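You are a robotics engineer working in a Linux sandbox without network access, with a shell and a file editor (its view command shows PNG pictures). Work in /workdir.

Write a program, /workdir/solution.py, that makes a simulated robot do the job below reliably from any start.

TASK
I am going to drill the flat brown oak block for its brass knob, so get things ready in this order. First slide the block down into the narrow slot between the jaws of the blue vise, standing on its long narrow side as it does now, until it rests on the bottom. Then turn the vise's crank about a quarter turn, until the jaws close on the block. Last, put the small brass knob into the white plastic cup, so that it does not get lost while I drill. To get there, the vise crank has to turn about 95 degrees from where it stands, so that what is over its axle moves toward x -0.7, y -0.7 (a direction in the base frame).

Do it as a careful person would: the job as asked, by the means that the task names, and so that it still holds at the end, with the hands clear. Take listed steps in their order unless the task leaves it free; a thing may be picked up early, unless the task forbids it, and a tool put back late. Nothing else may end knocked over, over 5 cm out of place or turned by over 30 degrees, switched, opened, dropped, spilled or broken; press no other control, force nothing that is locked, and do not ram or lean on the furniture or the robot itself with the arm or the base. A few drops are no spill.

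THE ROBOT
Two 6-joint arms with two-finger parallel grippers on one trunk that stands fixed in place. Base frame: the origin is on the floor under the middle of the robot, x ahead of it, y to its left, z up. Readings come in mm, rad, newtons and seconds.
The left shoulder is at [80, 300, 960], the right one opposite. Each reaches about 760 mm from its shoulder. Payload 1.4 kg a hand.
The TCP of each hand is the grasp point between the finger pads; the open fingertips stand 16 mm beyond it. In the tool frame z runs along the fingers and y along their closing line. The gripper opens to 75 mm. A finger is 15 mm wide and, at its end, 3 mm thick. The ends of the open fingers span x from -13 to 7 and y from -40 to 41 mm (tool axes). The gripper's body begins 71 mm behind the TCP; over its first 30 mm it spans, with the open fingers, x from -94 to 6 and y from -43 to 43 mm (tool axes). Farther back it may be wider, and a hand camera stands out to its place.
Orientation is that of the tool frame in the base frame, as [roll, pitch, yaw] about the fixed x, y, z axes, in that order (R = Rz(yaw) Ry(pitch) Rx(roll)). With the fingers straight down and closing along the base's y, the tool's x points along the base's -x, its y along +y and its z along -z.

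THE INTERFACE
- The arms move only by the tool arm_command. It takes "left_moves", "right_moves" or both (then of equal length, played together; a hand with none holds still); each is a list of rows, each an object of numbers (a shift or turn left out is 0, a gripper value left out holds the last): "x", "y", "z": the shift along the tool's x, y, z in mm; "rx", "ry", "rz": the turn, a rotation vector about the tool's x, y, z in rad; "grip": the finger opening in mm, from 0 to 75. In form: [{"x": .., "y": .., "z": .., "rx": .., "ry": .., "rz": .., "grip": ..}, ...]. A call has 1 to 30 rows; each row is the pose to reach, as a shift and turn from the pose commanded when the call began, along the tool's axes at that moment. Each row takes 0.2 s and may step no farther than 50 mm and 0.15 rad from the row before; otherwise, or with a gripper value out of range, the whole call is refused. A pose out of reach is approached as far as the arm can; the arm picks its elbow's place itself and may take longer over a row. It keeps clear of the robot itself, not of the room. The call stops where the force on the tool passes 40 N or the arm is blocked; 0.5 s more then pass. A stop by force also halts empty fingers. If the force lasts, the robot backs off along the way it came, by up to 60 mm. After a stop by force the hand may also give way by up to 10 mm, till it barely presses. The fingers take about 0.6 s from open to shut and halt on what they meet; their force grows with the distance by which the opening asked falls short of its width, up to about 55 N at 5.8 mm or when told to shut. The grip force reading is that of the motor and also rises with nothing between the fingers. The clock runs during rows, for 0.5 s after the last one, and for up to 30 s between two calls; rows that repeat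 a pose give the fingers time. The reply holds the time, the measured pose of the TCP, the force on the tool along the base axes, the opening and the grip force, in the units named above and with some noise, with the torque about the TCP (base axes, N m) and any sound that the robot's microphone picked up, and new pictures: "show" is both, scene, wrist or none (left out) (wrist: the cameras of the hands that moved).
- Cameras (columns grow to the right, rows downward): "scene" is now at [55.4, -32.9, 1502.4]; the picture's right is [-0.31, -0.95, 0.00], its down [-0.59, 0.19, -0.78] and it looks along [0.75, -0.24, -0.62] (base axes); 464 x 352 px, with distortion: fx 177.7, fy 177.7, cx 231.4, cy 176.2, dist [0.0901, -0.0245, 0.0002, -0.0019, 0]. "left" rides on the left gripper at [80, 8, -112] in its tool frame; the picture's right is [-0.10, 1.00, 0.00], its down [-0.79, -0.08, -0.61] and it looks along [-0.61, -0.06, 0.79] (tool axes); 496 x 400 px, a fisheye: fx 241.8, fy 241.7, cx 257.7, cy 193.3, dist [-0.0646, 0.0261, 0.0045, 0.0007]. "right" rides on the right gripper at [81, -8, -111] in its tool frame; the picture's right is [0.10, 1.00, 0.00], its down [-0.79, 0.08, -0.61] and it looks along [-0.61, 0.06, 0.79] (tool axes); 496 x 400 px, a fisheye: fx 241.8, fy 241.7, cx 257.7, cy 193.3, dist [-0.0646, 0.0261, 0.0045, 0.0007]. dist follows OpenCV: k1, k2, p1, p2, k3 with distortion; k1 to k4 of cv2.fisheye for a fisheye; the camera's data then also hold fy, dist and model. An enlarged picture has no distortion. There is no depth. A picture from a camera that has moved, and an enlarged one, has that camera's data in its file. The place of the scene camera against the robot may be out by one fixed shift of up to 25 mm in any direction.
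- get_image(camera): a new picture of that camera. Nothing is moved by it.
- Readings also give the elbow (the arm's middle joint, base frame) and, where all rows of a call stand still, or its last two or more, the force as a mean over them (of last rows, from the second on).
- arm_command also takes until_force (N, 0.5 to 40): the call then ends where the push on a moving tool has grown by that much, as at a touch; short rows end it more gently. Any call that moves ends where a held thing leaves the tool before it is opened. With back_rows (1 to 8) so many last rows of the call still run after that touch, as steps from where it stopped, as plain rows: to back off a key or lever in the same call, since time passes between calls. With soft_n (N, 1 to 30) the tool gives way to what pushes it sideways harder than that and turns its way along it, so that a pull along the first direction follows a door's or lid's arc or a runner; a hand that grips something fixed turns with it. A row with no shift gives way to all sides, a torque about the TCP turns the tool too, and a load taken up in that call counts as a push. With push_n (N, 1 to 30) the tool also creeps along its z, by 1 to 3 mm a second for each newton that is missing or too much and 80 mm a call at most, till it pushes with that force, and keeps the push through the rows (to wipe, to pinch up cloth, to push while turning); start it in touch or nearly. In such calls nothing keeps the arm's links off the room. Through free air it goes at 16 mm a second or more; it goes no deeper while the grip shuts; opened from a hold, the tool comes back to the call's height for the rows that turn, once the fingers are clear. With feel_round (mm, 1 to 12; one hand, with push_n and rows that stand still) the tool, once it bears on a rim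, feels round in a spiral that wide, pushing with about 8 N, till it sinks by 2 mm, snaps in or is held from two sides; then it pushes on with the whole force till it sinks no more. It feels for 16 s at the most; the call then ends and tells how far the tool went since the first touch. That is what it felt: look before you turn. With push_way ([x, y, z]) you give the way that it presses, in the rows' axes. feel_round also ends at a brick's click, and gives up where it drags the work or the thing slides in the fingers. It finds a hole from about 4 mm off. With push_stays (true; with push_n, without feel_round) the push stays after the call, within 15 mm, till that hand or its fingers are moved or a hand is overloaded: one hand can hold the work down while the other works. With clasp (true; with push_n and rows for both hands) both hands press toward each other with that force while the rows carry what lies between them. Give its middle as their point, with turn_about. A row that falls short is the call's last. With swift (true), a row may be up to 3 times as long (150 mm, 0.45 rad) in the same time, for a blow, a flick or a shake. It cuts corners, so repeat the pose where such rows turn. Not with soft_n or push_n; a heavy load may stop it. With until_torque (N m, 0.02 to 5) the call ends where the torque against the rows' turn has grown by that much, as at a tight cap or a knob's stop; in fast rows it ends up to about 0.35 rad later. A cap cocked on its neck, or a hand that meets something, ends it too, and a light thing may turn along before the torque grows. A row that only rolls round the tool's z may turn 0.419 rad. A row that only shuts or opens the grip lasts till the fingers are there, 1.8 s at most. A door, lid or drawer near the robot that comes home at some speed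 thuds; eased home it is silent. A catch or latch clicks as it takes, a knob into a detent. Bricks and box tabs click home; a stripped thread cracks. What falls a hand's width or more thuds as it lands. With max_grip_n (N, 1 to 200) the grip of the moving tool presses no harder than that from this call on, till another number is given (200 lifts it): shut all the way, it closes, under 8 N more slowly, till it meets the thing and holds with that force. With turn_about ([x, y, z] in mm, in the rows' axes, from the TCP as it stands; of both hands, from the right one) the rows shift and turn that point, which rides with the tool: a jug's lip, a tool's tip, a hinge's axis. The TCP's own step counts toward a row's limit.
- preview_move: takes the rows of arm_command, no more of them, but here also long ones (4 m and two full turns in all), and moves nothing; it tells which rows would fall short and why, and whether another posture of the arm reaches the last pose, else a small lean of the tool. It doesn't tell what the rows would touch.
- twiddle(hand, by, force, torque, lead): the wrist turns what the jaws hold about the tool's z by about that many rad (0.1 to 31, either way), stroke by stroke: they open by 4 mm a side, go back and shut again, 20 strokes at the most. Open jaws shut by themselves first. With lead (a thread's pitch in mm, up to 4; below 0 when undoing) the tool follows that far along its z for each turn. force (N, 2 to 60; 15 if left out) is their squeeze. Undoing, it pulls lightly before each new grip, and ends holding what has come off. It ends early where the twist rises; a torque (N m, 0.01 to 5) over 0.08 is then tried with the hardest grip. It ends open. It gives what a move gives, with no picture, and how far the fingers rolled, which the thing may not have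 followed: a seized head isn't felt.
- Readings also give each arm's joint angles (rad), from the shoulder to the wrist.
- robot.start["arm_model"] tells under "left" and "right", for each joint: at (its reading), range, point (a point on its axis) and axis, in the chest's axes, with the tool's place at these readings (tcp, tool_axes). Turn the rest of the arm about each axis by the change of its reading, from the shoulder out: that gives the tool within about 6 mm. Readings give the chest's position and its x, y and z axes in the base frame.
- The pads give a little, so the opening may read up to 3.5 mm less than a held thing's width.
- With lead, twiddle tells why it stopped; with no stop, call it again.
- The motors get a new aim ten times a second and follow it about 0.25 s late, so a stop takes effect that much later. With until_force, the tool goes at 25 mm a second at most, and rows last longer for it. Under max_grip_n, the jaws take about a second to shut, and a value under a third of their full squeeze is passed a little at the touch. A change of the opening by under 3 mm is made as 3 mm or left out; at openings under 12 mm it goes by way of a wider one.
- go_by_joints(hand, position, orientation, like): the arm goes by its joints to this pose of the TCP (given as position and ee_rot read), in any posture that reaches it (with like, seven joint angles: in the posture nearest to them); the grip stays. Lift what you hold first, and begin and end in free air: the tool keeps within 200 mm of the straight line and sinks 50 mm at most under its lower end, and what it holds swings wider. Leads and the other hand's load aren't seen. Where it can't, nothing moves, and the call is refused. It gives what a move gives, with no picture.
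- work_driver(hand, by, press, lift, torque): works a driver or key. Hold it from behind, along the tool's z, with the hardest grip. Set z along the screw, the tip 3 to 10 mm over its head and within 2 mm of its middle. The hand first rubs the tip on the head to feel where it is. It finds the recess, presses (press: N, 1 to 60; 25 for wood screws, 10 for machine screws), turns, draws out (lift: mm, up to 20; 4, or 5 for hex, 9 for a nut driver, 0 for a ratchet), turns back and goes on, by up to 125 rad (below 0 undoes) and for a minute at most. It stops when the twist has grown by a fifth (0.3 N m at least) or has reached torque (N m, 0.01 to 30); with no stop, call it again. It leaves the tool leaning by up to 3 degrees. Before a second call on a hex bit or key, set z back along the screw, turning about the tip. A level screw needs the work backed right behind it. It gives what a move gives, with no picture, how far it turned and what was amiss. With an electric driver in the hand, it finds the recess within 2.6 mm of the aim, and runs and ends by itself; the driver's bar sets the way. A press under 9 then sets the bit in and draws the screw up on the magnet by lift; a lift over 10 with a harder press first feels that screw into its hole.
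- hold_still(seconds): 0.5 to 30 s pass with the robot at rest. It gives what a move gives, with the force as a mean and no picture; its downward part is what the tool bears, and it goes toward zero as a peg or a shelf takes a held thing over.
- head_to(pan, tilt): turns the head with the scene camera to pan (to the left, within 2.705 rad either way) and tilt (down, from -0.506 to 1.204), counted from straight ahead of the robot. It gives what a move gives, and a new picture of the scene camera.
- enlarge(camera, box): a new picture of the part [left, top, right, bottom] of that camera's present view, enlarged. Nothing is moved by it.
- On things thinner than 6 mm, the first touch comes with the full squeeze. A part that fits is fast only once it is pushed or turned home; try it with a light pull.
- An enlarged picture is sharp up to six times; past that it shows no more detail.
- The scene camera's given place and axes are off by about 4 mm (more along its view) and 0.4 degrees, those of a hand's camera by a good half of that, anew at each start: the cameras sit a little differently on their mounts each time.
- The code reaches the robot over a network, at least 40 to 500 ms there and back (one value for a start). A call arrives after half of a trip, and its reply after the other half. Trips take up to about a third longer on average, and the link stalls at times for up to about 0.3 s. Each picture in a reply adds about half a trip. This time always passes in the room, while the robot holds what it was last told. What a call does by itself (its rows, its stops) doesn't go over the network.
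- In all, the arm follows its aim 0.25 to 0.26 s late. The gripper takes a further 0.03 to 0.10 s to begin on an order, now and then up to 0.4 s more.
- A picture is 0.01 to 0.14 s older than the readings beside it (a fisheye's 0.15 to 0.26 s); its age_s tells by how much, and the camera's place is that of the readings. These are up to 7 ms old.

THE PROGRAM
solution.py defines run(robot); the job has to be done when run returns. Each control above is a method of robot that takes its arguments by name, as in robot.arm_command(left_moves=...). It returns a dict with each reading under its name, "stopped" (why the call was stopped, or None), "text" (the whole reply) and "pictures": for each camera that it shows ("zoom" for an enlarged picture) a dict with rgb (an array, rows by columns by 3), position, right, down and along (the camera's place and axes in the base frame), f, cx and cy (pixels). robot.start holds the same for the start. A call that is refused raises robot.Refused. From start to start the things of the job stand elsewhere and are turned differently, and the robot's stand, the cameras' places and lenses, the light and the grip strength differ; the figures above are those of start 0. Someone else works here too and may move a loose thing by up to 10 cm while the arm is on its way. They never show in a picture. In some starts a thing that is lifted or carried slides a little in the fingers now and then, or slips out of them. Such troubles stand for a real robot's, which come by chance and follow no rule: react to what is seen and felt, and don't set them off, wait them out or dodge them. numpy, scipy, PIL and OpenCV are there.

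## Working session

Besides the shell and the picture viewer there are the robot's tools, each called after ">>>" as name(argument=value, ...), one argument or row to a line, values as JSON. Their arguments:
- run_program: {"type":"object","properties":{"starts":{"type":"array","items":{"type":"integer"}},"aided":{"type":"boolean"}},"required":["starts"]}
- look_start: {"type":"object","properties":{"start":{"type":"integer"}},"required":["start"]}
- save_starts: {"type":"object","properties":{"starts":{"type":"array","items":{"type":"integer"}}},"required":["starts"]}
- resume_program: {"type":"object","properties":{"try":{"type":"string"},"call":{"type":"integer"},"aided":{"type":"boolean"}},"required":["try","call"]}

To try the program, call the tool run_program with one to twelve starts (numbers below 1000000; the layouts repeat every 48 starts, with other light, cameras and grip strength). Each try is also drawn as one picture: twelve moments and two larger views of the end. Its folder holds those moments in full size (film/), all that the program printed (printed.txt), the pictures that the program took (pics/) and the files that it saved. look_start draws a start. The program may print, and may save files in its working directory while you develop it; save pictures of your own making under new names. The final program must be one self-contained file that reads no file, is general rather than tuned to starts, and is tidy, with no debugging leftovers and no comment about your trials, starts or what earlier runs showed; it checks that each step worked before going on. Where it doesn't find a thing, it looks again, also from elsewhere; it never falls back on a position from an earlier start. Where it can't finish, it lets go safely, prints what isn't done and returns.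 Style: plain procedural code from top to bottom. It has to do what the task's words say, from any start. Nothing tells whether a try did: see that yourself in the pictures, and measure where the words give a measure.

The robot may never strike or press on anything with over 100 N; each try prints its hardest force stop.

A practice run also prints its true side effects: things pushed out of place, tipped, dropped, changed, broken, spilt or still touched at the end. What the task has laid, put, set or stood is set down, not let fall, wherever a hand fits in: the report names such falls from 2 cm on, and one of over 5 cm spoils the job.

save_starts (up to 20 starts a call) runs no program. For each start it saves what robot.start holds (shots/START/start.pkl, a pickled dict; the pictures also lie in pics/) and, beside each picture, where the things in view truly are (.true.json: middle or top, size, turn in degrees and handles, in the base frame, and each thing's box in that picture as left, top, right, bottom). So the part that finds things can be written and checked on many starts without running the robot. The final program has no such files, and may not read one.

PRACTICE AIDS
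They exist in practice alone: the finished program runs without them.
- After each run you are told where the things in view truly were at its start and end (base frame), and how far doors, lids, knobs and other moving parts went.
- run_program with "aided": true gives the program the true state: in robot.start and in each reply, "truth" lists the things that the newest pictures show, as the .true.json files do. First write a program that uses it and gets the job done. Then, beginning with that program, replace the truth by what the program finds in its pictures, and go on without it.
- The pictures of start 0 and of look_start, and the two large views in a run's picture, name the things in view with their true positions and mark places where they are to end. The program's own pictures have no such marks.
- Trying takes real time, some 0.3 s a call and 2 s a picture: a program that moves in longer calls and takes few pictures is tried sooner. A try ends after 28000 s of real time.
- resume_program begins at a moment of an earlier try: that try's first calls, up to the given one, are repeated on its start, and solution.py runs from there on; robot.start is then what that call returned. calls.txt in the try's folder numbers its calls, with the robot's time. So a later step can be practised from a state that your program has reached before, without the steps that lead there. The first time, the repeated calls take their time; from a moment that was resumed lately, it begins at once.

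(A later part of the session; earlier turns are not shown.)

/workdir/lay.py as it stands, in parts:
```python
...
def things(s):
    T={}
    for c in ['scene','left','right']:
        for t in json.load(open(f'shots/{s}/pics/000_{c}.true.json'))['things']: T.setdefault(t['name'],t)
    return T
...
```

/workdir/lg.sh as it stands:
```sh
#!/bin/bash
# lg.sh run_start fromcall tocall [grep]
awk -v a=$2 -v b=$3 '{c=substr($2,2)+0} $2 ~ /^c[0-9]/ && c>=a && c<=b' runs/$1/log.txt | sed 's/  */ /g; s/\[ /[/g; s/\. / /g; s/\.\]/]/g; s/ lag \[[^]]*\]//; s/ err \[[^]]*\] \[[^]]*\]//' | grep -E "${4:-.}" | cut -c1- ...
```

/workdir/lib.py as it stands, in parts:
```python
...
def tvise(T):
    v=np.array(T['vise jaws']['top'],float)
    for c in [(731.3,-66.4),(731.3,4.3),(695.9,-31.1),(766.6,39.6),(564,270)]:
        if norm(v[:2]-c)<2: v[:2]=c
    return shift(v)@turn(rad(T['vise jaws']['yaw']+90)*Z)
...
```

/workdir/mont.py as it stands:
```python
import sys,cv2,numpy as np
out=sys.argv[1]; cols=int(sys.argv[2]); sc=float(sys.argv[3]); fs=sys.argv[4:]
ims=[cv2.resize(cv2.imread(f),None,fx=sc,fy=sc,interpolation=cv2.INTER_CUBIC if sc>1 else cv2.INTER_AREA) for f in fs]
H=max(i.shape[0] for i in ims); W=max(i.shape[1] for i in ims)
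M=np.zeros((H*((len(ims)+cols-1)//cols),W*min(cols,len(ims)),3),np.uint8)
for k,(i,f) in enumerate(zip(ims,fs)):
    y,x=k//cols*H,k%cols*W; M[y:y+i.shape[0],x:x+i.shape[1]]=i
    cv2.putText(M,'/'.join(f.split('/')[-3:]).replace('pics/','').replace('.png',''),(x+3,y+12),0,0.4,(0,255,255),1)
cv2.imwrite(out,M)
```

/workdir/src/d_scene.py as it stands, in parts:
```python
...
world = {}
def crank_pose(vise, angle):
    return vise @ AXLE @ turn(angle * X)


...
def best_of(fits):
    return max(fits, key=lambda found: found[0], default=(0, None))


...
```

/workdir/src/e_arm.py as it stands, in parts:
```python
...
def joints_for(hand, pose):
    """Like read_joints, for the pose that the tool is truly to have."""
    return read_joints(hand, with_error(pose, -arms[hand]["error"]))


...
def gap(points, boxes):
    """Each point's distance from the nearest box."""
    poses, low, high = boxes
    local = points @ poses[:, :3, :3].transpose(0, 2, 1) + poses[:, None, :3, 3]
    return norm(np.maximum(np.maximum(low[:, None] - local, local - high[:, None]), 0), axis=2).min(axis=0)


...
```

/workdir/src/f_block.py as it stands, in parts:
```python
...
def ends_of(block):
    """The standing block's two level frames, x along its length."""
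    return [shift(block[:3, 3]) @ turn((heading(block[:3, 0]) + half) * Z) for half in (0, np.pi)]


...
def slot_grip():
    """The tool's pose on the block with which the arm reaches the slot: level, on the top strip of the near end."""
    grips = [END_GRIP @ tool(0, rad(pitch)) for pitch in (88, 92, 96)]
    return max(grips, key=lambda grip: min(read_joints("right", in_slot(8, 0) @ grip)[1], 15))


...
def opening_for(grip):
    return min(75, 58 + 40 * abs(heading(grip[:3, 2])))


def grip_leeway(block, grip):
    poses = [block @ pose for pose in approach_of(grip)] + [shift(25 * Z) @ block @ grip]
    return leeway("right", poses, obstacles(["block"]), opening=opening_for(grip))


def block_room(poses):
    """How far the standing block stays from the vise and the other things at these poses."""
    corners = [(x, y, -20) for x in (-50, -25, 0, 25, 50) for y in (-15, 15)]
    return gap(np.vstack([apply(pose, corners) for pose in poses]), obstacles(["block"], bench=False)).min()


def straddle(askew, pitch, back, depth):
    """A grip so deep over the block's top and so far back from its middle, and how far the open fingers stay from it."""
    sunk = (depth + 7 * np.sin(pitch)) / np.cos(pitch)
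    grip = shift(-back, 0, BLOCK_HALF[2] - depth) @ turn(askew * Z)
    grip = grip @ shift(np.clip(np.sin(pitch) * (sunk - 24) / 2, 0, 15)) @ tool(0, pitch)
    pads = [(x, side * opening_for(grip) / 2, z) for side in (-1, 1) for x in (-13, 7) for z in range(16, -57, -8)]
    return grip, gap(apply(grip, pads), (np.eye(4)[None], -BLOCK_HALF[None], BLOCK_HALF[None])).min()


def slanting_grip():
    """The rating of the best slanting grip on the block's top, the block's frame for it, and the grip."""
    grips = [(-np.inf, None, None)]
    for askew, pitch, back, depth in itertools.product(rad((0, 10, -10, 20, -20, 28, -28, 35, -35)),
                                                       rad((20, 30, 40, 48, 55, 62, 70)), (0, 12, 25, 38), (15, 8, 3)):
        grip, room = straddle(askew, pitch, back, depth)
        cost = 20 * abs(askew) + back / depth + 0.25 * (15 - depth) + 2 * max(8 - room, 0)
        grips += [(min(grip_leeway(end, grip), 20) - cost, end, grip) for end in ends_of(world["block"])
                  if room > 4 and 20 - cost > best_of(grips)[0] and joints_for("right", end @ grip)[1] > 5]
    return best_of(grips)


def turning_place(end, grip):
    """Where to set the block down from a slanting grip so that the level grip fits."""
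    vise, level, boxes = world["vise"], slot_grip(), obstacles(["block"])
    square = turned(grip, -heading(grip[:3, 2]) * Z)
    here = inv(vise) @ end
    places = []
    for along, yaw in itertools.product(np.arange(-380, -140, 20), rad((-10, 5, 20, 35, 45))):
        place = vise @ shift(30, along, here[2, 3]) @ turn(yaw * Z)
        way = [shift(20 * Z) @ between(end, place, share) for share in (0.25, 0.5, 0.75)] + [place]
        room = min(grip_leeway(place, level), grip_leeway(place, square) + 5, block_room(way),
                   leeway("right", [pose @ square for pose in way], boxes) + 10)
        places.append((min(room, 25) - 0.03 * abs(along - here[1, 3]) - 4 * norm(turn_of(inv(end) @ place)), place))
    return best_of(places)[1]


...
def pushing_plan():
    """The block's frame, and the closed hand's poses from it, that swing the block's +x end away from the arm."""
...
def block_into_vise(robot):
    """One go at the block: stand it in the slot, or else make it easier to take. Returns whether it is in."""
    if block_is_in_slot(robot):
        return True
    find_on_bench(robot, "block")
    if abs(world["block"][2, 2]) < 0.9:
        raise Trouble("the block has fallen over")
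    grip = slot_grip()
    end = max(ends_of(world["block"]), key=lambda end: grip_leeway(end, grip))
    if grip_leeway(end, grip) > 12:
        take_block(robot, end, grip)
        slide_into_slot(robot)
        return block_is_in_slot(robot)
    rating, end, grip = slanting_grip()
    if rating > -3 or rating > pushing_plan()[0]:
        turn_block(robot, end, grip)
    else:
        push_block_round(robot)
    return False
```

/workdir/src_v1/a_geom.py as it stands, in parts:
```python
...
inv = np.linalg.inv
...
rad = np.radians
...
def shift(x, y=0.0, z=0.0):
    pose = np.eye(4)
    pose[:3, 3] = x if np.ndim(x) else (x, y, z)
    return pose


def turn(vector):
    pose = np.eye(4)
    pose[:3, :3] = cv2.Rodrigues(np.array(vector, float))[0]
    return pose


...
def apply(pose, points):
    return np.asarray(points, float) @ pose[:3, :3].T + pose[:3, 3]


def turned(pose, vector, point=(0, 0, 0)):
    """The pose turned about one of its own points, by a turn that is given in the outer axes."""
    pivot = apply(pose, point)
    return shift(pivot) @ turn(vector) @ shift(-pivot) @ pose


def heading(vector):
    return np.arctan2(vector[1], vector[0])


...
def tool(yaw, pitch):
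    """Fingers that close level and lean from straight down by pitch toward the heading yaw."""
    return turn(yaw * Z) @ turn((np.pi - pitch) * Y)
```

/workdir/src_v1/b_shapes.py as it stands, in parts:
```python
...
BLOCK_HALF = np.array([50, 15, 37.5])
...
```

```bash
cd /workdir; ./lg.sh 040_start30 0 75 | head -70; ls runs/040_start30 | head -50; cat t9.py; python3 lay.py | head -50
```

```text
 1.4 c1 OOR left row 4 (row 4: joint 4 at its end (1 is at the shoulder); short by 25.0 mm and 0.0 rad)
 7.1 c8 crank angle 0.6 true 0.0 jaw 0.0
 7.1 c10 find cup True [117.2 -313.2 -29.8] | true [117.6 -313.2 -28 ]
 7.1 c12 find knob True [74.5 -220.6 -64.4] | true [75.9 -220.5 -65 ]
 7.1 c13 inslot False 0.00 -
 7.1 c15 find block True [23.9 -130.2 -41.5] yaw 64.1 tilt 0.0 | true [23.5 -130 -41 ] yaw 64 tilt 0
 7.1 c15 PUSH
 10.7 c16 grip 0 -> 0.0
 16.9 c17 travel right [-3 3 -1 1 -2 -4]
 16.9 c18 sight block sup 0.92 0.94 d [-5.6 9.8 -2.6] [24.8 -130.2 -41.3] yaw 64.0 tilt 0.0 | true [23.5 -130 -41 ] yaw 64 tilt 0
 19.0 c20 move [30 -200 -14] miss [3.2 2.2 2 ] 0.7 F [1 0 0]
 19.0 c21 sight block sup 0.90 0.91 d [0.4 0.2 2.6] [25.4 -131.1 -44.5] yaw 64.1 tilt 0.0 | true [23.5 -130 -41 ] yaw 64 tilt 0
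 21.3 c23 move [38 -189 -47] miss [0.9 -0.3 -0.2] 0.3 F [-7 0 -1]
 21.3 c24 sight block sup 0.93 0.93 d [2.5 1.2 -0.5] [25.1 -130.6 -44.5] yaw 64.0 tilt 0.0 | true [23.5 -130 -41 ] yaw 64 tilt 0
 24.2 c27 move [37 -189 -47] miss [4.4 1.9 7.1] 1.0 F [5 2 -1]
 24.2 c28 sight block sup 0.95 0.93 d [0.5 -0.3 -1.4] [25.1 -131.1 -44.5] yaw 64.1 tilt 0.0 | true [23.5 -130 -41 ] yaw 64 tilt 0
 26.6 c31 move [38 -189 -47] miss [-1.7 -0.1 -3.9] 0.2 F [4 1 1]
 26.6 c32 sight block sup 0.97 0.91 d [1 -1 3.1] [25.1 -130.6 -44.5] yaw 64.0 tilt 0.0 | true [23.5 -130 -41 ] yaw 64 tilt 0
 32.1 c34 move [45 -173 -47] miss [-0.1 -0.3 -0.2] 0.4 F [8 2 1]
 39.9 c36 travel right [-2 0 -6 0 -4 -1]
 39.9 c37 inslot False 0.00 [25.1 -130.6 -44.5] yaw 64.0 tilt 0.0 | true [34.2 -102.5 -41 ] yaw -88 tilt 0
 39.9 c39 find block True [35.2 -102.1 -42.4] yaw -87.5 tilt 0.0 | true [34.2 -102.5 -41 ] yaw -88 tilt 0
 39.9 c39 plan askew 10 pitch 70 back -15 to [30 -180 -42.4]
 42.5 c40 grip 64.98131700797732 -> 65.3
 50.4 c42 travel right [-0 11 5 -1 7 2]
 50.4 c43 sight block sup 0.96 0.93 d [2.2 1.7 -4 ] [35.9 -101.7 -41.6] yaw -87.7 tilt 0.0 | true [34.2 -102.5 -41 ] yaw -88 tilt 0
 51.6 c44 move [23 -105 11] miss [0.5 -0.8 -2.1] 0.2 F [-4 -1 1]
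 51.6 c45 sight block sup 0.93 0.86 d [0.1 5.8 1.8] [35.3 -102.1 -40.8] yaw -87.8 tilt 0.0 | true [34.2 -102.5 -41 ] yaw -88 tilt 0
 53.4 c46 STOP stopped in row 4 (right hand): the force on the tool passed its limit at 40 N (the readings are from after the
 53.4 c46 TROUBLE in move stopped in row 4 (right hand): the force on the tool passed its limit at 40 N (t
 54.1 c47 grip 65.3 -> 65.3
 64.5 c50 travel right [2 -14 13 -11 -2 -10]
 64.5 c51 inslot False 0.00 [35.3 -102.1 -40.8] yaw -87.8 tilt 0.0 | true [34.2 -102.5 -41 ] yaw -88 tilt 0
 64.5 c53 find block True [34.3 -102.7 -41.5] yaw -87.5 tilt 0.0 | true [34.2 -102.5 -41 ] yaw -88 tilt 0
 64.5 c53 plan askew 10 pitch 70 back -15 to [30 -180 -41.5]
 66.7 c54 grip 64.98131700797732 -> 65.3
 74.7 c56 travel right [-2 28 0 10 -3 0]
 74.7 c57 sight block sup 0.95 0.91 d [0.5 11.8 -3.4] [34.6 -102.3 -41.2] yaw -87.2 tilt 0.0 | true [34.2 -102.5 -41 ] yaw -88 tilt 0
 76.9 c59 move [22 -105 12] miss [-1.3 0 -4.9] 0.9 F [-3 -1 0]
 76.9 c60 sight block sup 0.94 0.86 d [1.7 2.1 -0 ] [34.8 -102.6 -40.6] yaw -88.0 tilt 0.0 | true [34.2 -102.5 -41 ] yaw -88 tilt 0
 80.4 c63 move [49 -100 -18] miss [-1.1 -0.5 14.2] 2.1 F [-21 -5 6]
 80.4 c64 sight block sup 0.96 0.73 d [-2.2 2.9 2.4] [34.9 -102.1 -40.8] yaw -88.0 tilt 0.0 | true [34.2 -102.5 -41 ] yaw -88 tilt 0
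 83.4 c67 move [50 -99 -18] miss [-3.4 -0 12.3] 1.7 F [-35 -2 14]
 83.4 c68 sight block sup 0.96 0.74 d [-2 1 3.5] [34.8 -102.6 -40.8] yaw -88.1 tilt 0.0 | true [34.2 -102.5 -41 ] yaw -88 tilt 0
 84.7 c69 STOP stopped in row 2 (right hand): the force on the tool passed its limit at 42 N (the readings are from after the
 84.7 c69 TROUBLE in move stopped in row 2 (right hand): the force on the tool passed its limit at 42 N (t
 86.4 c70 grip 65.3 -> 65.3
 97.0 c73 travel right [-16 -66 47 -18 -20 -6]
 97.0 c74 inslot False 0.00 [34.8 -102.6 -40.8] yaw -88.1 tilt 0.0 | true [34.2 -102.5 -41 ] yaw -88 tilt 0
calls.txt
film
film.png
log.txt
o018_block0.png
o021_block0.png
o024_block0.png
o028_block0.png
o032_block0.png
o043_block0.png
o045_block0.png
o057_block0.png
o060_block0.png
o064_block0.png
o068_block0.png
o080_block0.png
o082_block0.png
o086_block0.png
o090_block0.png
o102_block0.png
o104_block0.png
o116_block0.png
o119_block0.png
o130_block0.png
o133_block0.png
o137_block0.png
o141_block0.png
o145_block0.png
o156_block0.png
o159_block0.png
o163_block0.png
o167_block0.png
o179_block0.png
o182_block0.png
pics
printed.txt
solution.py
from lib import *
from lay import things
for s in (30,11):
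    T=things(s); world.clear(); V=world['vise']=tvise(T); world['crank']=crank_pose(V,0); b=T['oak block']; world['block']=shift(b['centre'])@turn(rad(b['yaw'])*Z)
    for n,k in (('knob','cabinet knob'),('cup','oil measuring cup')):
        if k in T: world[n]=shift(T[k]['centre'])
    B=obstacles(['block']); R=[]
    for (ie,end),a,p,back,h in itertools.product(enumerate(ends_of(world['block'])),(20,30,35,40,45,-20,-30,-35,-40,-45),(48,55,62,70,77,85),(0,25,38,44),(22,30)):
        g=shift(-back,0,h)@tool(rad(a),rad(p)); P=[end@x for x in [shift(0,0,55)@g@shift(0,0,-45),shift(0,0,20)@g@shift(0,0,-30),g,shift(25*Z)@g]]
        J=[joints_for('right',x) for x in P]
        if J[2][1]<0: continue
        r=[j[1] for j in J]; c=[clearance('right',j[0],B,75) for j in J]
        R.append((min(min(r),min(c),20)-30*rad(abs(a)),ie,a,p,back,h,np.round(r),np.round(c)))
    R.sort(key=lambda r:-r[0])
    for r in R[:9]: print(s,'%.0f'%r[0],*r[1:])
 0 [731 -66] blk (  16,-166)  574/ 10 yaw   57 rel n  -78 knob (  99,-292)  536/ -4 cup ( 218,-222)  672/ -6 drive (116,-432) valve (286,-532)
 1 [731   4] blk (  21,-152)  605/ 17 yaw   69 rel n  -66 knob (  73,-326)  492/  2 cup ( 202,-248)  639/ -1 drive (115,-456) valve (286,-556)
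 2 [731 -66] blk (  11,-250)  504/  5 yaw   38 rel n   83 knob (  16,-375)  419/ -5 cup ( 148,-169)  656/  0 drive (115,-503) valve (286,-603)
 3 [696 -31] blk (  24,-127)  585/ 15 yaw   31 rel n   76 knob (  25,-321)  427/  3 cup ( 120,-298)  510/ -3 drive (115,-463) valve (285,-562)
 4 [564 270] blk (  26,-171)  663/ 36 yaw  -13 rel n  -13 knob ( 114,-460)  627/ 10 cup (  98,-346)  642/ 20 drive (116,-596)
 5 [696 -31] blk (  14,-178)  536/ 14 yaw   46 rel n  -89 knob ( 130,-337)  492/ -7 cup ( 176,-166)  643/  2 drive (115,-448) valve (286,-548)
 6 [731   4] blk (  16,-267)  504/ 11 yaw   72 rel n  -63 knob (   8,-408)  388/  1 cup ( 189,-333)  572/ -6 drive (115,-603) valve (286,-703)
 7 [731   4] blk (  25,-162)  598/ 16 yaw  -34 rel n   11 knob (  14,-282)  491/ 11 cup ( 142,-302)  558/ -1 drive (115,-581) valve (285,-541)
 8 [731   4] blk (   7,-132)  617/ 19 yaw   42 rel n   87 knob (  47,-246)  538/ 10 cup ( 137,-310)  549/ -1 drive (115,-466) valve (285,-567)
 9 [731   4] blk (  19,-161)  596/ 17 yaw    5 rel n   50 knob ( 100,-333)  506/  0 cup ( 164,-152)  683/  6 drive (115,-468) valve (286,-567)
10 [767  40] blk (  24,-254)  562/ 14 yaw   24 rel n   69 knob (  33,-400)  449/  4 cup ( 217,-364)  607/ -6 drive (115,-584) valve (286,-683)
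11 [731 -66] blk (  20,-142)  596/ 11 yaw   89 rel n  -46 knob (  14,-436)  381/-12 cup (  95,-337)  505/ -8 drive (115,-482) valve (286,-581)
12 [731   4] blk (  17,-136)  618/ 18 yaw    5 rel n   50 knob (  67,-360)  464/  0 cup ( 189,-360)  556/ -8 drive (115,-506) valve (285,-606)
13 [696 -31] blk (  13,-272)  457/  8 yaw   49 rel n  -86 knob     -         -     cup ( 144,-189)  604/  3 drive (115,-500) valve (286,-600)
14 [731   4] blk (  26,-266)  510/ 10 yaw  -31 rel n   14 knob (  16,-407)  395/  0 cup ( 156,-408)  502/-10 drive (115,-603) valve (286,-703)
15 [731   4] blk (  21,-176)  585/ 16 yaw  -90 rel n  -45 knob (  28,-321)  467/  6 cup ( 210,-231)  656/  0 drive (115,-469) valve (285,-569)
16 [731   4] blk (  21,-308)  473/  8 yaw   -6 rel n   39 knob (  18,-384)  412/  2 cup ( 132,-441)  464/-12 drive (115,-601) valve (286,-700)
17 [731 -66] blk (  15,-210)  538/  7 yaw   75 rel n  -60 knob (  53,-439)  414/-15 cup ( 213,-244)  655/ -7 drive (116,-584)
18 [731   4] blk (  16,-168)  589/ 17 yaw   34 rel n   79 knob (  20,-304)  475/  8 cup ( 181,-113)  725/  7 drive (115,-579) valve (286,-539)
19 [767  40] blk (   6,-297)  516/ 14 yaw   45 rel n  -90 knob (  29,-424)  428/  2 cup ( 209,-363)  601/ -6 drive (115,-598) valve (285,-697)
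20 [696 -31] blk (  17,-324)  419/  3 yaw   10 rel n   55 knob ( 117,-332)  486/ -5 cup ( 180,-457)  476/-22 drive (115,-586) valve (285,-685)
21 [767  40] blk (  24,-222)  590/ 16 yaw   48 rel n  -87 knob (  14,-412)  426/  5 cup ( 144,-224)  655/  6 drive (115,-497) valve (286,-597)
22 [696 -31] blk (   5,-147)  559/ 16 yaw   45 rel n  -90 knob (  77,-325)  461/ -1 cup (  94,-207)  558/  5 drive (115,-446) valve (285,-547)
23 [731   4] blk (   6,-202)  554/ 16 yaw   45 rel n  -90 knob (  26,-283)  496/  9 cup ( 115,-230)  592/  5 drive (115,-502) valve (285,-602)
24 [564 270] blk (   6,-291)  581/ 28 yaw  -90 rel n  -90 knob (  19,-401)  549/ 17 cup ( 187,-468)  698/  8 drive (116,-591) sponge(170,51)
25 [731 -66] blk (  16,-207)  541/  8 yaw    7 rel n   52 knob (  13,-423)  388/-11 cup ( 172,-289)  595/ -8 drive (115,-458) valve (286,-557)
26 [564 270] blk (  10,-326)  568/ 25 yaw  -81 rel n  -81 knob (   7,-471)  520/ 10 cup ( 162,-414)  684/ 13 drive (116,-584) sponge(170,51)
27 [696 -31] blk (  23,-224)  502/ 10 yaw   73 rel n  -62 knob (  48,-377)  404/ -4 cup ( 146,-323)  514/ -7 drive (115,-586) valve (285,-685)
28 [731   4] blk (  14,-140)  613/ 18 yaw   68 rel n  -67 knob (  94,-403)  454/ -6 cup ( 176,-174)  674/  4 drive (115,-497) valve (286,-597)
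29 [731   4] blk (  14,-193)  567/ 16 yaw   65 rel n  -70 knob (  95,-335)  501/  0 cup ( 197,-235)  644/  0 drive (115,-487) valve (286,-587)
30 [731 -66] blk (  24,-130)  608/ 11 yaw  -71 rel n  -26 knob (  76,-220)  569/  2 cup ( 118,-313)  537/ -7 drive (116,-451) valve (286,-552)
31 [731   4] blk (  12,-207)  553/ 15 yaw   57 rel n  -78 knob (  90,-336)  497/  0 cup ( 210,-352)  577/ -9 drive (115,-599) valve (285,-700)
32 [731   4] blk (  21,-140)  616/ 17 yaw   81 rel n  -54 knob (  26,-270)  506/ 10 cup ( 185,-234)  637/  0 drive (115,-452) valve (285,-552)
33 [731   4] blk (  24,-354)  438/  4 yaw   76 rel n  -59 knob     -         -     cup ( 125,-216)  610/  5 drive (115,-572) valve (285,-673)
34 [696 -31] blk (   5,-141)  564/ 16 yaw   45 rel n  -90 knob ( 144,-228)  577/  0 cup (  91,-126)  621/ 10 drive (115,-441) valve (285,-541)
35 [731   4] blk (   7,-214)  545/ 15 yaw   28 rel n   73 knob (  70,-395)  441/ -3 cup ( 190,-188)  672/  3 drive (115,-506) valve (285,-605)
```

```bash
cd /workdir; ls runs/040_start30/film runs/040_start30/pics | head -60; sed -n 40,70p runs/040_start30/calls.txt | cut -c1-220; cat lib.py
```

```text
runs/040_start30/film:
00_0s.png
01_17s.png
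02_40s.png
03_54s.png
04_78s.png
05_95s.png
06_119s.png
07_144s.png
08_169s.png
09_195s.png
10_231s.png
11_264s.png

runs/040_start30/pics:
000_left.json
000_left.png
000_right.json
000_right.png
000_scene.json
000_scene.png
004_scene.json
004_scene.png
005_zoom.json
005_zoom.png
006_scene.json
006_scene.png
007_zoom.json
007_zoom.png
008_zoom.json
008_zoom.png
009_zoom.json
009_zoom.png
010_zoom.json
010_zoom.png
011_zoom.json
011_zoom.png
012_zoom.json
012_zoom.png
013_zoom.json
013_zoom.png
014_zoom.json
014_zoom.png
015_zoom.json
015_zoom.png
019_right.json
019_right.png
022_right.json
022_right.png
025_right.json
025_right.png
030_right.json
030_right.png
034_right.json
034_right.png
041_zoom.json
041_zoom.png
042_zoom.json
042_zoom.png
043_zoom.json
40 42.5 s arm_command
41 49.1 s arm_command
42 50.4 s arm_command
43 50.5 s get_image
44 51.6 s arm_command
45 51.7 s get_image
46 53.4 s arm_command
47 54.1 s arm_command
48 56.3 s arm_command
49 62.9 s arm_command
50 64.5 s arm_command
51 64.5 s enlarge
52 64.7 s enlarge
53 64.8 s enlarge
54 66.7 s arm_command
55 73.3 s arm_command
56 74.7 s arm_command
57 74.7 s get_image
58 76.0 s arm_command
59 76.9 s arm_command
60 77.0 s get_image
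61 78.5 s arm_command
62 79.4 s arm_command
63 80.4 s arm_command
64 80.4 s get_image
65 81.5 s arm_command
66 82.5 s arm_command
67 83.4 s arm_command
68 83.5 s get_image
69 84.7 s arm_command
70 86.4 s arm_command
import glob,json,time,sys
exec(''.join(open(f).read() for f in sorted(glob.glob('/workdir/src/[a-z]_*.py'))))
def load(f):
    c=json.load(open(f.replace('.png','.json')))
    c['rgb']=cv2.imread(f)[:,:,::-1].copy(); return view_of(c)
def draw(v,shapes,poses,cam=None,sc=1,im=None,col=None):
    if im is None: im=cv2.resize(np.asarray(v['rgb'])[:,:,::-1],None,fx=sc,fy=sc,interpolation=cv2.INTER_CUBIC)
    m=outline(v,shapes,inv(v['pose'] if cam is None else cam)@np.array(poses),4/sc**.5)
    if len(m['body']):
      o,g=edge_offsets(v,m,2)
      for u,k in zip(m['pixel'],g&(abs(o)<1.8)): cv2.circle(im,(int(round(((u[0]+.5)*sc-.5)*4)),int(round(((u[1]+.5)*sc-.5)*4))),4,col or ((0,255,0) if k else (0,0,255)),-1,cv2.LINE_AA,2)
    return im
def tile(ims,cols):
    H=max(i.shape[0] for i in ims); W=max(i.shape[1] for i in ims)
    M=np.zeros((H*((len(ims)+cols-1)//cols),W*min(cols,len(ims)),3),np.uint8)
    for k,i in enumerate(ims): M[k//cols*H:k//cols*H+i.shape[0],k%cols*W:k%cols*W+i.shape[1]]=i
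    return M
def tvise(T):
    v=np.array(T['vise jaws']['top'],float)
    for c in [(731.3,-66.4),(731.3,4.3),(695.9,-31.1),(766.6,39.6),(564,270)]:
        if norm(v[:2]-c)<2: v[:2]=c
    return shift(v)@turn(rad(T['vise jaws']['yaw']+90)*Z)
np.set_printoptions(suppress=True,precision=1,linewidth=170)
```

```bash
cd /workdir; python3 mont.py m.png 2 1.3 runs/040_start30/film/04_78s.png runs/040_start30/film/03_54s.png runs/040_start30/o064_block0.png runs/040_start30/o068_block0.png; python3 -c "
from PIL import Image; print(Image.open('/workdir/m.png').size)"; ls -d runs/* | tail -12; grep -h "plan askew" runs/0[234]*/log.txt | cut -c1-80 | awk '{print $4,$5,$6,$7,$8,$9}' | sort | uniq -c
```

```text
(1664, 1040)
runs/039_start26
runs/039_start52
runs/039_start63
runs/039_start72
runs/040_start11
runs/040_start13
runs/040_start18
runs/040_start21
runs/040_start23
runs/040_start30
runs/040_start34
runs/040_start74
      1 askew -10 pitch 55 back 25
      1 askew -10 pitch 62 back 12
      1 askew -20 pitch 55 back -0
      2 askew -28 pitch 55 back -0
      1 askew -30 pitch 55 back -0
      1 askew -30 pitch 62 back 25
      1 askew 0 pitch 30 back -0
      3 askew 0 pitch 40 back -0
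      5 askew 0 pitch 48 back -0
      2 askew 0 pitch 48 back -2
      1 askew 0 pitch 48 back 36
      1 askew 0 pitch 55 back -0
      1 askew 0 pitch 55 back -5
      1 askew 0 pitch 55 back 25
      1 askew 0 pitch 55 back 33
      2 askew 10 pitch 62 back -0
      1 askew 10 pitch 62 back 38
      8 askew 10 pitch 70 back -15
```

View /workdir/m.png

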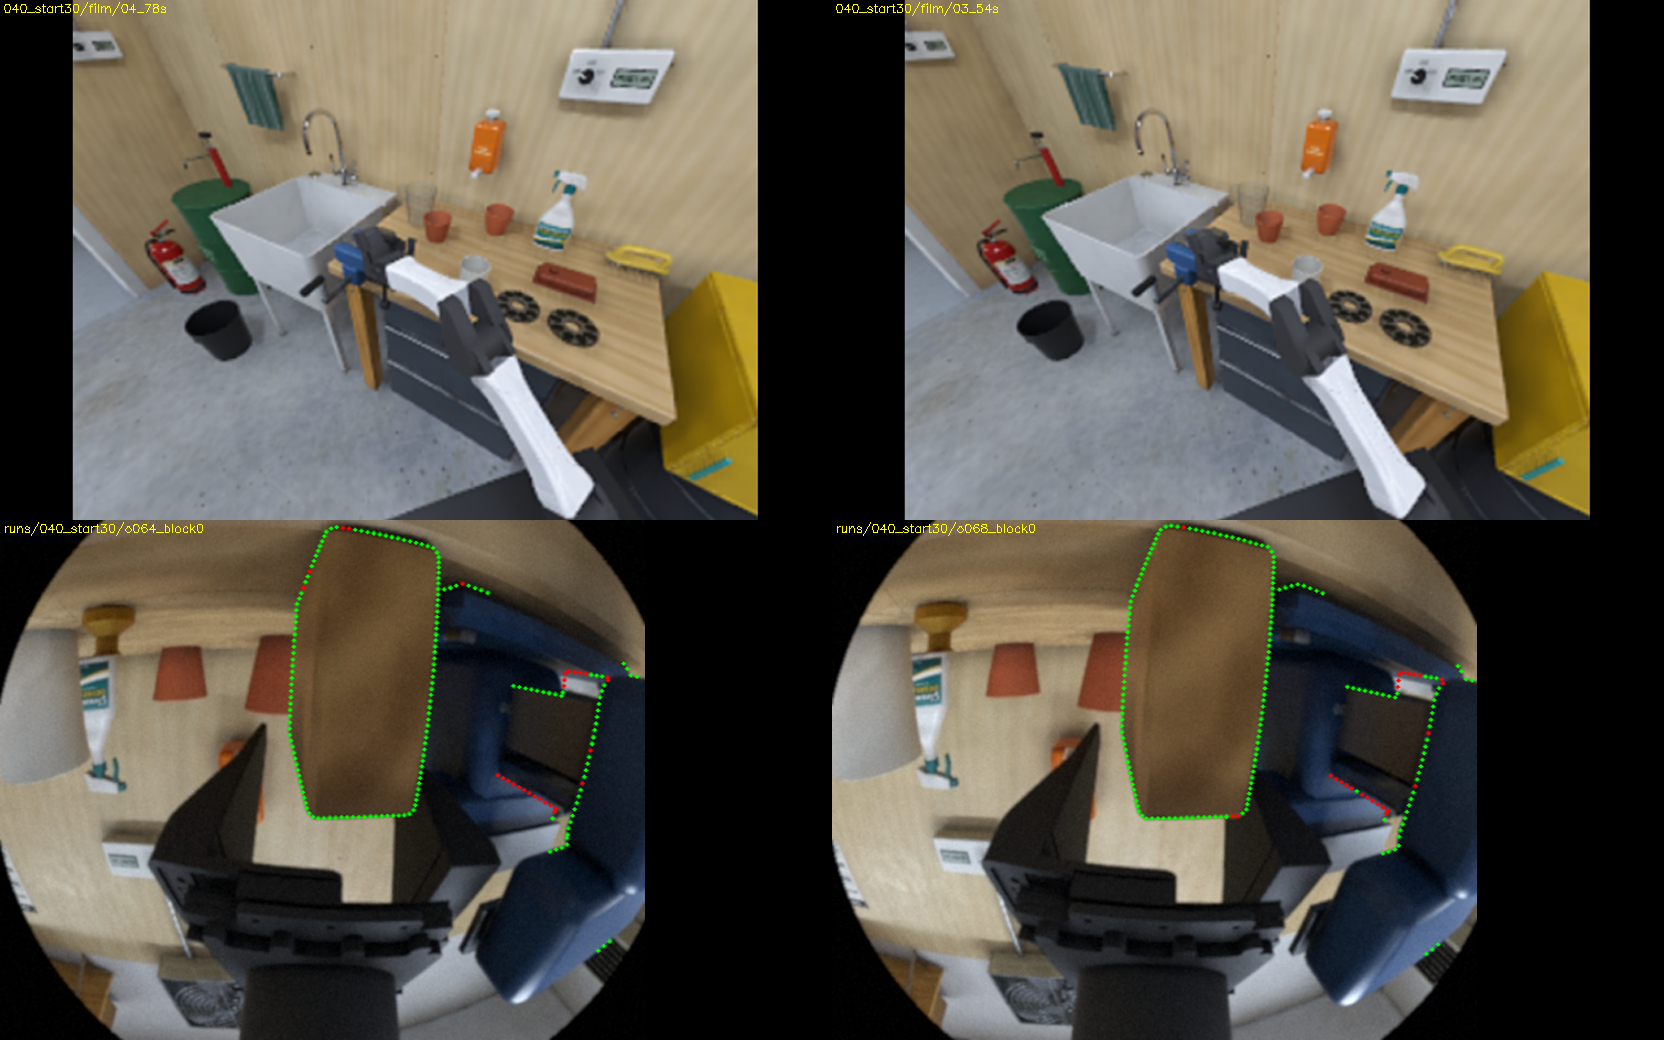

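```bash
cd /workdir; cat lay.py | head -30; cat > t10.py <<'E'
from lib import *
from lay import things
def setup(s):
    T=things(s); world.clear(); V=world['vise']=tvise(T); world['crank']=crank_pose(V,0); b=T['oak block']; world['block']=shift(b['centre'])@turn(rad(b['yaw'])*Z)
    for n,k in (('knob','cabinet knob'),('cup','oil measuring cup')):
        if k in T: world[n]=shift(T[k]['centre'])
    return V
def desc(r):
    rating,end,g=r
    if end is None: return 'none'
    return 'rating %.0f leeway %.0f askew %.0f pitch %.0f back %.0f h %.0f'%(rating,grip_leeway(end,g),np.degrees(heading(g[:3,2])),np.degrees(np.arccos(-g[2,2])),-g[0,3],g[2,3])
if __name__=='__main__':
  for s in range(36):
    V=setup(s); g=slot_grip(); lv=max(grip_leeway(e,g) for e in ends_of(world['block']))
    print(s,'level %.0f'%lv, '' if lv>12 else desc(slanting_grip())+' | push %.0f'%pushing_plan()[0])
  V=setup(30); b=world['block']; e=pushing_plan()[1]
  for a in range(0,35,4):
    world['block']=turned(e,rad(a)*Z,(-60,0,0)); print(a,(inv(V)@world['block'])[:2,3],desc(slanting_grip()))
E
time python3 t10.py
```

```text
import json,numpy as np
def things(s):
    T={}
    for c in ['scene','left','right']:
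        for t in json.load(open(f'shots/{s}/pics/000_{c}.true.json'))['things']: T.setdefault(t['name'],t)
    return T
def vise(T):
    v=np.array(T['vise jaws']['top']); y=np.radians(T['vise jaws']['yaw']+90); n=np.array([np.cos(y),np.sin(y),0]); return v,n,np.cross([0,0,1],n)
if __name__=='__main__':
  for s in range(36):
    T=things(s)
    if 'vise jaws' not in T: print(s,list(T)); continue
    v,n,a=vise(T); f=lambda k:'(%4d,%4d)'%((T[k]['centre']-v)@n,(T[k]['centre']-v)@a) if k in T else '    -     '
    b=T.get('oak block'); ny=np.degrees(np.arctan2(n[1],n[0]))
    az=lambda k:'%4d/%3d'%(np.hypot(T[k]['centre'][0]-60,T[k]['centre'][1]+300),np.degrees(np.arctan2(T[k]['centre'][1]+300,T[k]['centre'][0]-60))) if k in T else '   -    '
    print('%2d'%s,v[:2].astype(int),'blk',f('oak block'),az('oak block'),'yaw %4d rel n %4d'%((b['yaw']+90)%180-90,(b['yaw']-ny+90)%180-90) if b else '','knob',f('cabinet knob'),az('cabinet knob'),'cup',f('oil measuring cup'),az('oil measuring cup'),' '.join(k[:6]+f(k).replace(' ','') for k in T if k[:4] not in('vise','oak ','cabi','oil ','rag ') and 'centre' in T[k] and T[k]['centre'][2]>870))
0 level -16 rating 20 leeway 24 askew 0 pitch 55 back -5 h 22 | push 12
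1 level -16 rating 15 leeway 18 askew 0 pitch 70 back -2 h 34 | push 11
2 level -16 rating 20 leeway 47 askew 0 pitch 40 back -0 h 22 | push 15
3 level -16 rating 20 leeway 36 askew 0 pitch 48 back -2 h 22 | push -1
4 level 25 
5 level -16 rating 20 leeway 30 askew 0 pitch 40 back -0 h 22 | push 15
6 level -146 rating 20 leeway 32 askew 0 pitch 55 back -5 h 22 | push 10
7 level 13 
8 level -16 rating 20 leeway 28 askew 0 pitch 55 back -5 h 22 | push 16
9 level 36 
10 level -16 rating 20 leeway 31 askew 0 pitch 40 back -0 h 22 | push 19
11 level -207 rating -21 leeway -8 askew -28 pitch 55 back -0 h 34 | push 2
12 level 37 
13 level -16 rating 20 leeway 41 askew 0 pitch 30 back -0 h 22 | push 13
14 level 22 
15 level -204 rating 7 leeway 18 askew -20 pitch 70 back -2 h 34 | push 7
16 level 37 
17 level -200 rating 17 leeway 26 askew -10 pitch 62 back -9 h 22 | push 9
18 level -16 rating 20 leeway 34 askew 0 pitch 48 back -2 h 22 | push 17
19 level -16 rating 20 leeway 47 askew 0 pitch 40 back -0 h 22 | push 15
20 level 26 
21 level -16 rating 20 leeway 22 askew 0 pitch 55 back -5 h 22 | push 15
22 level -16 rating 5 leeway 8 askew 0 pitch 40 back -0 h 34 | push 3
23 level -16 rating 13 leeway 15 askew 0 pitch 62 back 29 h 22 | push 5
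24 level -103 rating 15 leeway 22 askew -10 pitch 62 back 16 h 22 | push 10
25 level 35 
26 level -214 rating 7 leeway 27 askew -28 pitch 55 back -0 h 34 | push 7
27 level -170 rating 15 leeway 22 askew -10 pitch 40 back 25 h 22 | push 9
28 level -16 rating 17 leeway 26 askew -10 pitch 62 back -9 h 22 | push 12
29 level -16 rating 20 leeway 20 askew 0 pitch 55 back -5 h 22 | push 12
30 level -209 rating -11 leeway 8 askew 28 pitch 70 back 4 h 30 | push 6
31 level -16 rating 20 leeway 30 askew 0 pitch 48 back -2 h 22 | push 13
32 level -105 rating 11 leeway 24 askew -20 pitch 62 back 16 h 22 | push 5
33 level -181 rating 17 leeway 26 askew -10 pitch 40 back -0 h 22 | push 8
34 level -16 rating 15 leeway 17 askew 0 pitch 55 back 33 h 22 | push -10
35 level -12 rating 20 leeway 43 askew 0 pitch 40 back -0 h 22 | push 18
0 [  23.5 -130. ] rating -11 leeway 8 askew 28 pitch 70 back 4 h 30
4 [  25.3 -126.2] rating -10 leeway 8 askew 28 pitch 70 back 10 h 34
8 [  26.7 -122.3] rating -6 leeway 4 askew 20 pitch 70 back -2 h 22
12 [  27.8 -118.2] rating -6 leeway 6 askew 20 pitch 70 back -2 h 34
16 [  28.7 -114.2] rating -6 leeway 2 askew 20 pitch 62 back -3 h 30
20 [  29.3 -110. ] rating -6 leeway -3 askew 10 pitch 70 back -15 h 22
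24 [  29.6 -105.8] rating -7 leeway -4 askew 10 pitch 70 back -15 h 22
28 [  29.6 -101.6] rating -10 leeway -6 askew 10 pitch 70 back -15 h 22
32 [ 29.3 -97.5] rating -11 leeway -5 askew 10 pitch 70 back 23 h 22
real	0m11.012s
user	0m10.894s
sys	0m0.120s
```

```bash
cd /workdir; cat > t11.py <<'E'
from t10 import *
for s in (30,11):
  V=setup(s); R=[]
  for (ie,end),a,p,back,lat,d in itertools.product(enumerate(ends_of(world['block'])),(28,35,42,50,-28,-35,-42,-50),(55,62,70,78,86),(12,25,38,44,50),(-10,0,10),(8,15,25)):
    g=shift(-back,0,37.5-d)@turn(rad(a)*Z)@shift(0,lat,0)@tool(0,rad(p))
    if joints_for('right',end@g)[1]<5: continue
    pads=[(x,side*37.5,z) for side in (-1,1) for x in (-13,7) for z in range(16,-57,-8)]
    room=gap(apply(g,pads),(np.eye(4)[None],-BLOCK_HALF[None],BLOCK_HALF[None])).min()
    if room<4: continue
    R.append((min(grip_leeway(end,g),20)-10*rad(abs(a)),grip_leeway(end,g),room,ie,a,p,back,lat,d))
  R.sort(key=lambda r:-r[0])
  for r in R[:22]: print(s,'%.0f leeway %.0f room %.0f'%r[:3],'end %d askew %d pitch %d back %d lat %d depth %d'%r[3:])
E
time python3 t11.py
```

```text
30 10 leeway 18 room 8 end 0 askew 42 pitch 78 back 38 lat -10 depth 8
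30 10 leeway 18 room 8 end 0 askew 42 pitch 78 back 38 lat -10 depth 15
30 10 leeway 17 room 8 end 0 askew 42 pitch 78 back 38 lat -10 depth 25
30 8 leeway 16 room 7 end 0 askew 42 pitch 70 back 38 lat -10 depth 8
30 8 leeway 16 room 7 end 0 askew 42 pitch 70 back 38 lat -10 depth 15
30 8 leeway 14 room 4 end 0 askew 35 pitch 78 back 12 lat 0 depth 8
30 8 leeway 14 room 4 end 0 askew 35 pitch 78 back 12 lat 0 depth 15
30 8 leeway 15 room 9 end 0 askew 42 pitch 86 back 44 lat -10 depth 25
30 8 leeway 15 room 8 end 0 askew 42 pitch 78 back 44 lat -10 depth 8
30 8 leeway 15 room 8 end 0 askew 42 pitch 78 back 44 lat -10 depth 15
30 8 leeway 15 room 8 end 0 askew 42 pitch 78 back 44 lat -10 depth 25
30 7 leeway 13 room 4 end 0 askew 35 pitch 70 back 12 lat 0 depth 8
30 7 leeway 13 room 4 end 0 askew 35 pitch 70 back 12 lat 0 depth 15
30 7 leeway 14 room 7 end 0 askew 42 pitch 70 back 38 lat -10 depth 25
30 7 leeway 14 room 9 end 0 askew 42 pitch 86 back 50 lat -10 depth 25
30 7 leeway 13 room 8 end 0 askew 35 pitch 78 back 38 lat -10 depth 8
30 6 leeway 13 room 8 end 0 askew 35 pitch 78 back 38 lat -10 depth 15
30 6 leeway 14 room 7 end 0 askew 42 pitch 62 back 38 lat -10 depth 8
30 6 leeway 12 room 8 end 0 askew 35 pitch 78 back 38 lat -10 depth 25
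30 6 leeway 13 room 7 end 0 askew 42 pitch 62 back 38 lat -10 depth 15
30 6 leeway 13 room 7 end 0 askew 42 pitch 70 back 44 lat -10 depth 8
30 6 leeway 13 room 7 end 0 askew 42 pitch 70 back 44 lat -10 depth 15
11 -3 leeway 4 room 8 end 0 askew 42 pitch 78 back 38 lat -10 depth 25
11 -7 leeway 0 room 8 end 0 askew 42 pitch 78 back 38 lat -10 depth 15
11 -9 leeway -2 room 8 end 0 askew 42 pitch 78 back 44 lat -10 depth 25
11 -9 leeway -2 room 8 end 0 askew 42 pitch 78 back 38 lat -10 depth 8
11 -12 leeway -5 room 8 end 0 askew 42 pitch 78 back 44 lat -10 depth 15
11 -15 leeway -7 room 8 end 0 askew 42 pitch 78 back 50 lat -10 depth 25
11 -15 leeway -8 room 8 end 0 askew 42 pitch 78 back 44 lat -10 depth 8
11 -17 leeway -12 room 7 end 1 askew -28 pitch 55 back 12 lat 0 depth 8
11 -18 leeway -11 room 8 end 0 askew 42 pitch 78 back 50 lat -10 depth 15
11 -20 leeway -12 room 7 end 1 askew -42 pitch 55 back 38 lat 10 depth 8
11 -21 leeway -13 room 8 end 0 askew 42 pitch 78 back 50 lat -10 depth 8
11 -21 leeway -16 room 7 end 1 askew -28 pitch 55 back 12 lat 0 depth 15
11 -21 leeway -16 room 7 end 1 askew -28 pitch 55 back 12 lat 0 depth 25
11 -21 leeway -16 room 8 end 1 askew -28 pitch 55 back 25 lat 0 depth 8
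11 -21 leeway -16 room 8 end 1 askew -28 pitch 55 back 25 lat 0 depth 15
11 -21 leeway -16 room 8 end 1 askew -28 pitch 55 back 25 lat 0 depth 25
11 -21 leeway -16 room 8 end 1 askew -28 pitch 55 back 38 lat 0 depth 8
11 -21 leeway -16 room 8 end 1 askew -28 pitch 55 back 38 lat 0 depth 15
11 -21 leeway -16 room 8 end 1 askew -28 pitch 55 back 38 lat 0 depth 25
11 -21 leeway -16 room 9 end 1 askew -28 pitch 55 back 38 lat 10 depth 8
11 -21 leeway -16 room 9 end 1 askew -28 pitch 55 back 38 lat 10 depth 15
11 -21 leeway -16 room 9 end 1 askew -28 pitch 55 back 38 lat 10 depth 25
real	0m3.262s
user	0m3.163s
sys	0m0.089s
```

```bash
cd /workdir; cat sub.py; python3 - <<'E'
from sub import sub
s=open('src/f_block.py').read()
a=s.index('def straddle('); b=s.index('def turning_place(')
new='''def straddle(askew, pitch, back, depth):
    """A grip so deep over the block's top and so far back from its middle, and how far the open fingers stay from it."""
    sunk = (depth + 7 * np.sin(pitch)) / np.cos(pitch)
    grip = shift(-back, 0, BLOCK_HALF[2] - depth) @ turn(askew * Z)
    grip = grip @ shift(np.clip(np.sin(pitch) * (sunk - 24) / 2, 0, min(15, 38 - back))) @ tool(0, pitch)
    pads = [(x, side * opening_for(grip) / 2, z) for side in (-1, 1) for x in (-13, 7) for z in range(16, -57, -8)]
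    block = np.eye(4)[None], -BLOCK_HALF[None], BLOCK_HALF[None]
    grips = [grip @ shift(0, -aside * askew, 0) for aside in (0, 7, 14)]
    return best_of((gap(apply(grip, pads), block).min(), grip) for grip in grips)


def squared(grip):
    """Where the block gets to, from where it stood, as the fingers close on it askew."""
    return turned(shift(0, grip[1, 3]), heading(grip[:3, 2]) * Z, (grip[0, 3], 0, 0))


def slanting_grip(block):
    """The rating of the best slanting grip on the block's top, the block's frame for it, and the grip."""
    grips = [(-np.inf, None, None)]
    for askew, pitch, back, depth in itertools.product(rad((0, 10, -10, 20, -20, 28, -28, 35, -35, 42, -42)),
                                                       rad((20, 30, 40, 48, 55, 62, 70, 78)), (0, 12, 25, 38), (15, 8, 3)):
        room, grip = straddle(askew, pitch, back, depth)
        cost = 20 * abs(askew) + back / depth + 0.25 * (15 - depth) + 2 * max(8 - room, 0)
        for end in ends_of(block):
            if room > 4 and 20 - cost > best_of(grips)[0] and joints_for("right", end @ grip)[1] > 5:
                spare = min(grip_leeway(end, grip), block_room([end @ squared(grip)]) + 12, 20)
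                grips.append((spare - cost - 5 * max(6 - spare, 0), end, grip))
    return best_of(grips)


'''
s=s[:a]+new+s[b:]
s=s.replace("rating, end, grip = slanting_grip()","rating, end, grip = slanting_grip(world[\"block\"])")
open('src/f_block.py','w').write(s)
E
sed -i 's/slanting_grip()/slanting_grip(world["block"])/g; s/back %.0f h %.0f/back %.0f lat %.0f h %.0f/; s/-g\[0,3\],g\[2,3\])/-g[0,3],g[1,3],g[2,3])/' t10.py; time python3 t10.py
```

```text
def sub(f,a,b):
    f='/workdir/src/'+f if '/' not in f else f
    s=open(f).read(); assert s.count(a)==1,(s.count(a),a); open(f,'w').write(s.replace(a,b))
0 level -16 rating 20 leeway 24 askew 0 pitch 55 back -5 lat 0 h 22 | push 12
1 level -16 rating 15 leeway 18 askew 0 pitch 70 back -2 lat 0 h 34 | push 11
2 level -16 rating 20 leeway 47 askew 0 pitch 40 back -0 lat 0 h 22 | push 15
3 level -16 rating 16 leeway 36 askew 0 pitch 48 back -2 lat 0 h 22 | push -1
4 level 25 
5 level -16 rating 20 leeway 30 askew 0 pitch 40 back -0 lat 0 h 22 | push 15
6 level -146 rating 20 leeway 32 askew 0 pitch 55 back -5 lat 0 h 22 | push 10
7 level 13 
8 level -16 rating 20 leeway 28 askew 0 pitch 55 back -5 lat 0 h 22 | push 16
9 level 36 
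10 level -16 rating 20 leeway 31 askew 0 pitch 40 back -0 lat 0 h 22 | push 19
11 level -207 rating -43 leeway 1 askew 42 pitch 78 back 31 lat -8 h 22 | push 2
12 level 37 
13 level -16 rating 20 leeway 41 askew 0 pitch 30 back -0 lat 0 h 22 | push 13
14 level 22 
15 level -204 rating 8 leeway 21 askew -28 pitch 55 back 35 lat 6 h 22 | push 7
16 level 37 
17 level -200 rating 17 leeway 26 askew -10 pitch 62 back -9 lat -2 h 22 | push 9
18 level -16 rating 20 leeway 34 askew 0 pitch 48 back -2 lat 0 h 22 | push 17
19 level -16 rating 20 leeway 47 askew 0 pitch 40 back -0 lat 0 h 22 | push 15
20 level 26 
21 level -16 rating 20 leeway 22 askew 0 pitch 55 back -5 lat 0 h 22 | push 15
22 level -16 rating 5 leeway 8 askew 0 pitch 40 back -0 lat 0 h 34 | push 3
23 level -16 rating 13 leeway 16 askew 0 pitch 62 back 38 lat 0 h 22 | push 5
24 level -103 rating 15 leeway 22 askew -10 pitch 62 back 16 lat -0 h 22 | push 10
25 level 35 
26 level -214 rating 9 leeway 21 askew -28 pitch 55 back 19 lat 1 h 22 | push 7
27 level -170 rating 15 leeway 22 askew -10 pitch 40 back 25 lat -0 h 22 | push 9
28 level -16 rating 17 leeway 26 askew -10 pitch 62 back -9 lat -2 h 22 | push 12
29 level -16 rating 20 leeway 20 askew 0 pitch 55 back -5 lat 0 h 22 | push 12
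30 level -209 rating 1 leeway 18 askew 42 pitch 78 back 31 lat -8 h 22 | push 6
31 level -16 rating 20 leeway 30 askew 0 pitch 48 back -2 lat 0 h 22 | push 13
32 level -105 rating 11 leeway 22 askew -20 pitch 62 back 15 lat -1 h 22 | push 5
33 level -181 rating 17 leeway 26 askew -10 pitch 40 back -0 lat -0 h 22 | push 8
34 level -16 rating 17 leeway 21 askew 0 pitch 55 back 38 lat 0 h 22 | push -10
35 level -12 rating 20 leeway 43 askew 0 pitch 40 back -0 lat 0 h 22 | push 18
0 [  23.5 -130. ] rating 1 leeway 18 askew 42 pitch 78 back 31 lat -8 h 22
4 [  25.3 -126.2] rating 1 leeway 19 askew 42 pitch 78 back 31 lat -8 h 22
8 [  26.7 -122.3] rating -0 leeway 14 askew 35 pitch 78 back 33 lat -7 h 22
12 [  27.8 -118.2] rating -1 leeway 14 askew 35 pitch 78 back 33 lat -7 h 22
16 [  28.7 -114.2] rating -3 leeway 13 askew 35 pitch 70 back 33 lat -7 h 22
20 [  29.3 -110. ] rating -3 leeway 13 askew 35 pitch 70 back 33 lat -7 h 22
24 [  29.6 -105.8] rating -3 leeway 12 askew 35 pitch 70 back 33 lat -7 h 22
28 [  29.6 -101.6] rating -4 leeway 11 askew 35 pitch 62 back 33 lat -7 h 22
32 [ 29.3 -97.5] rating -4 leeway 10 askew 35 pitch 62 back 33 lat -7 h 22
real	0m16.428s
user	0m16.404s
sys	0m0.071s
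```

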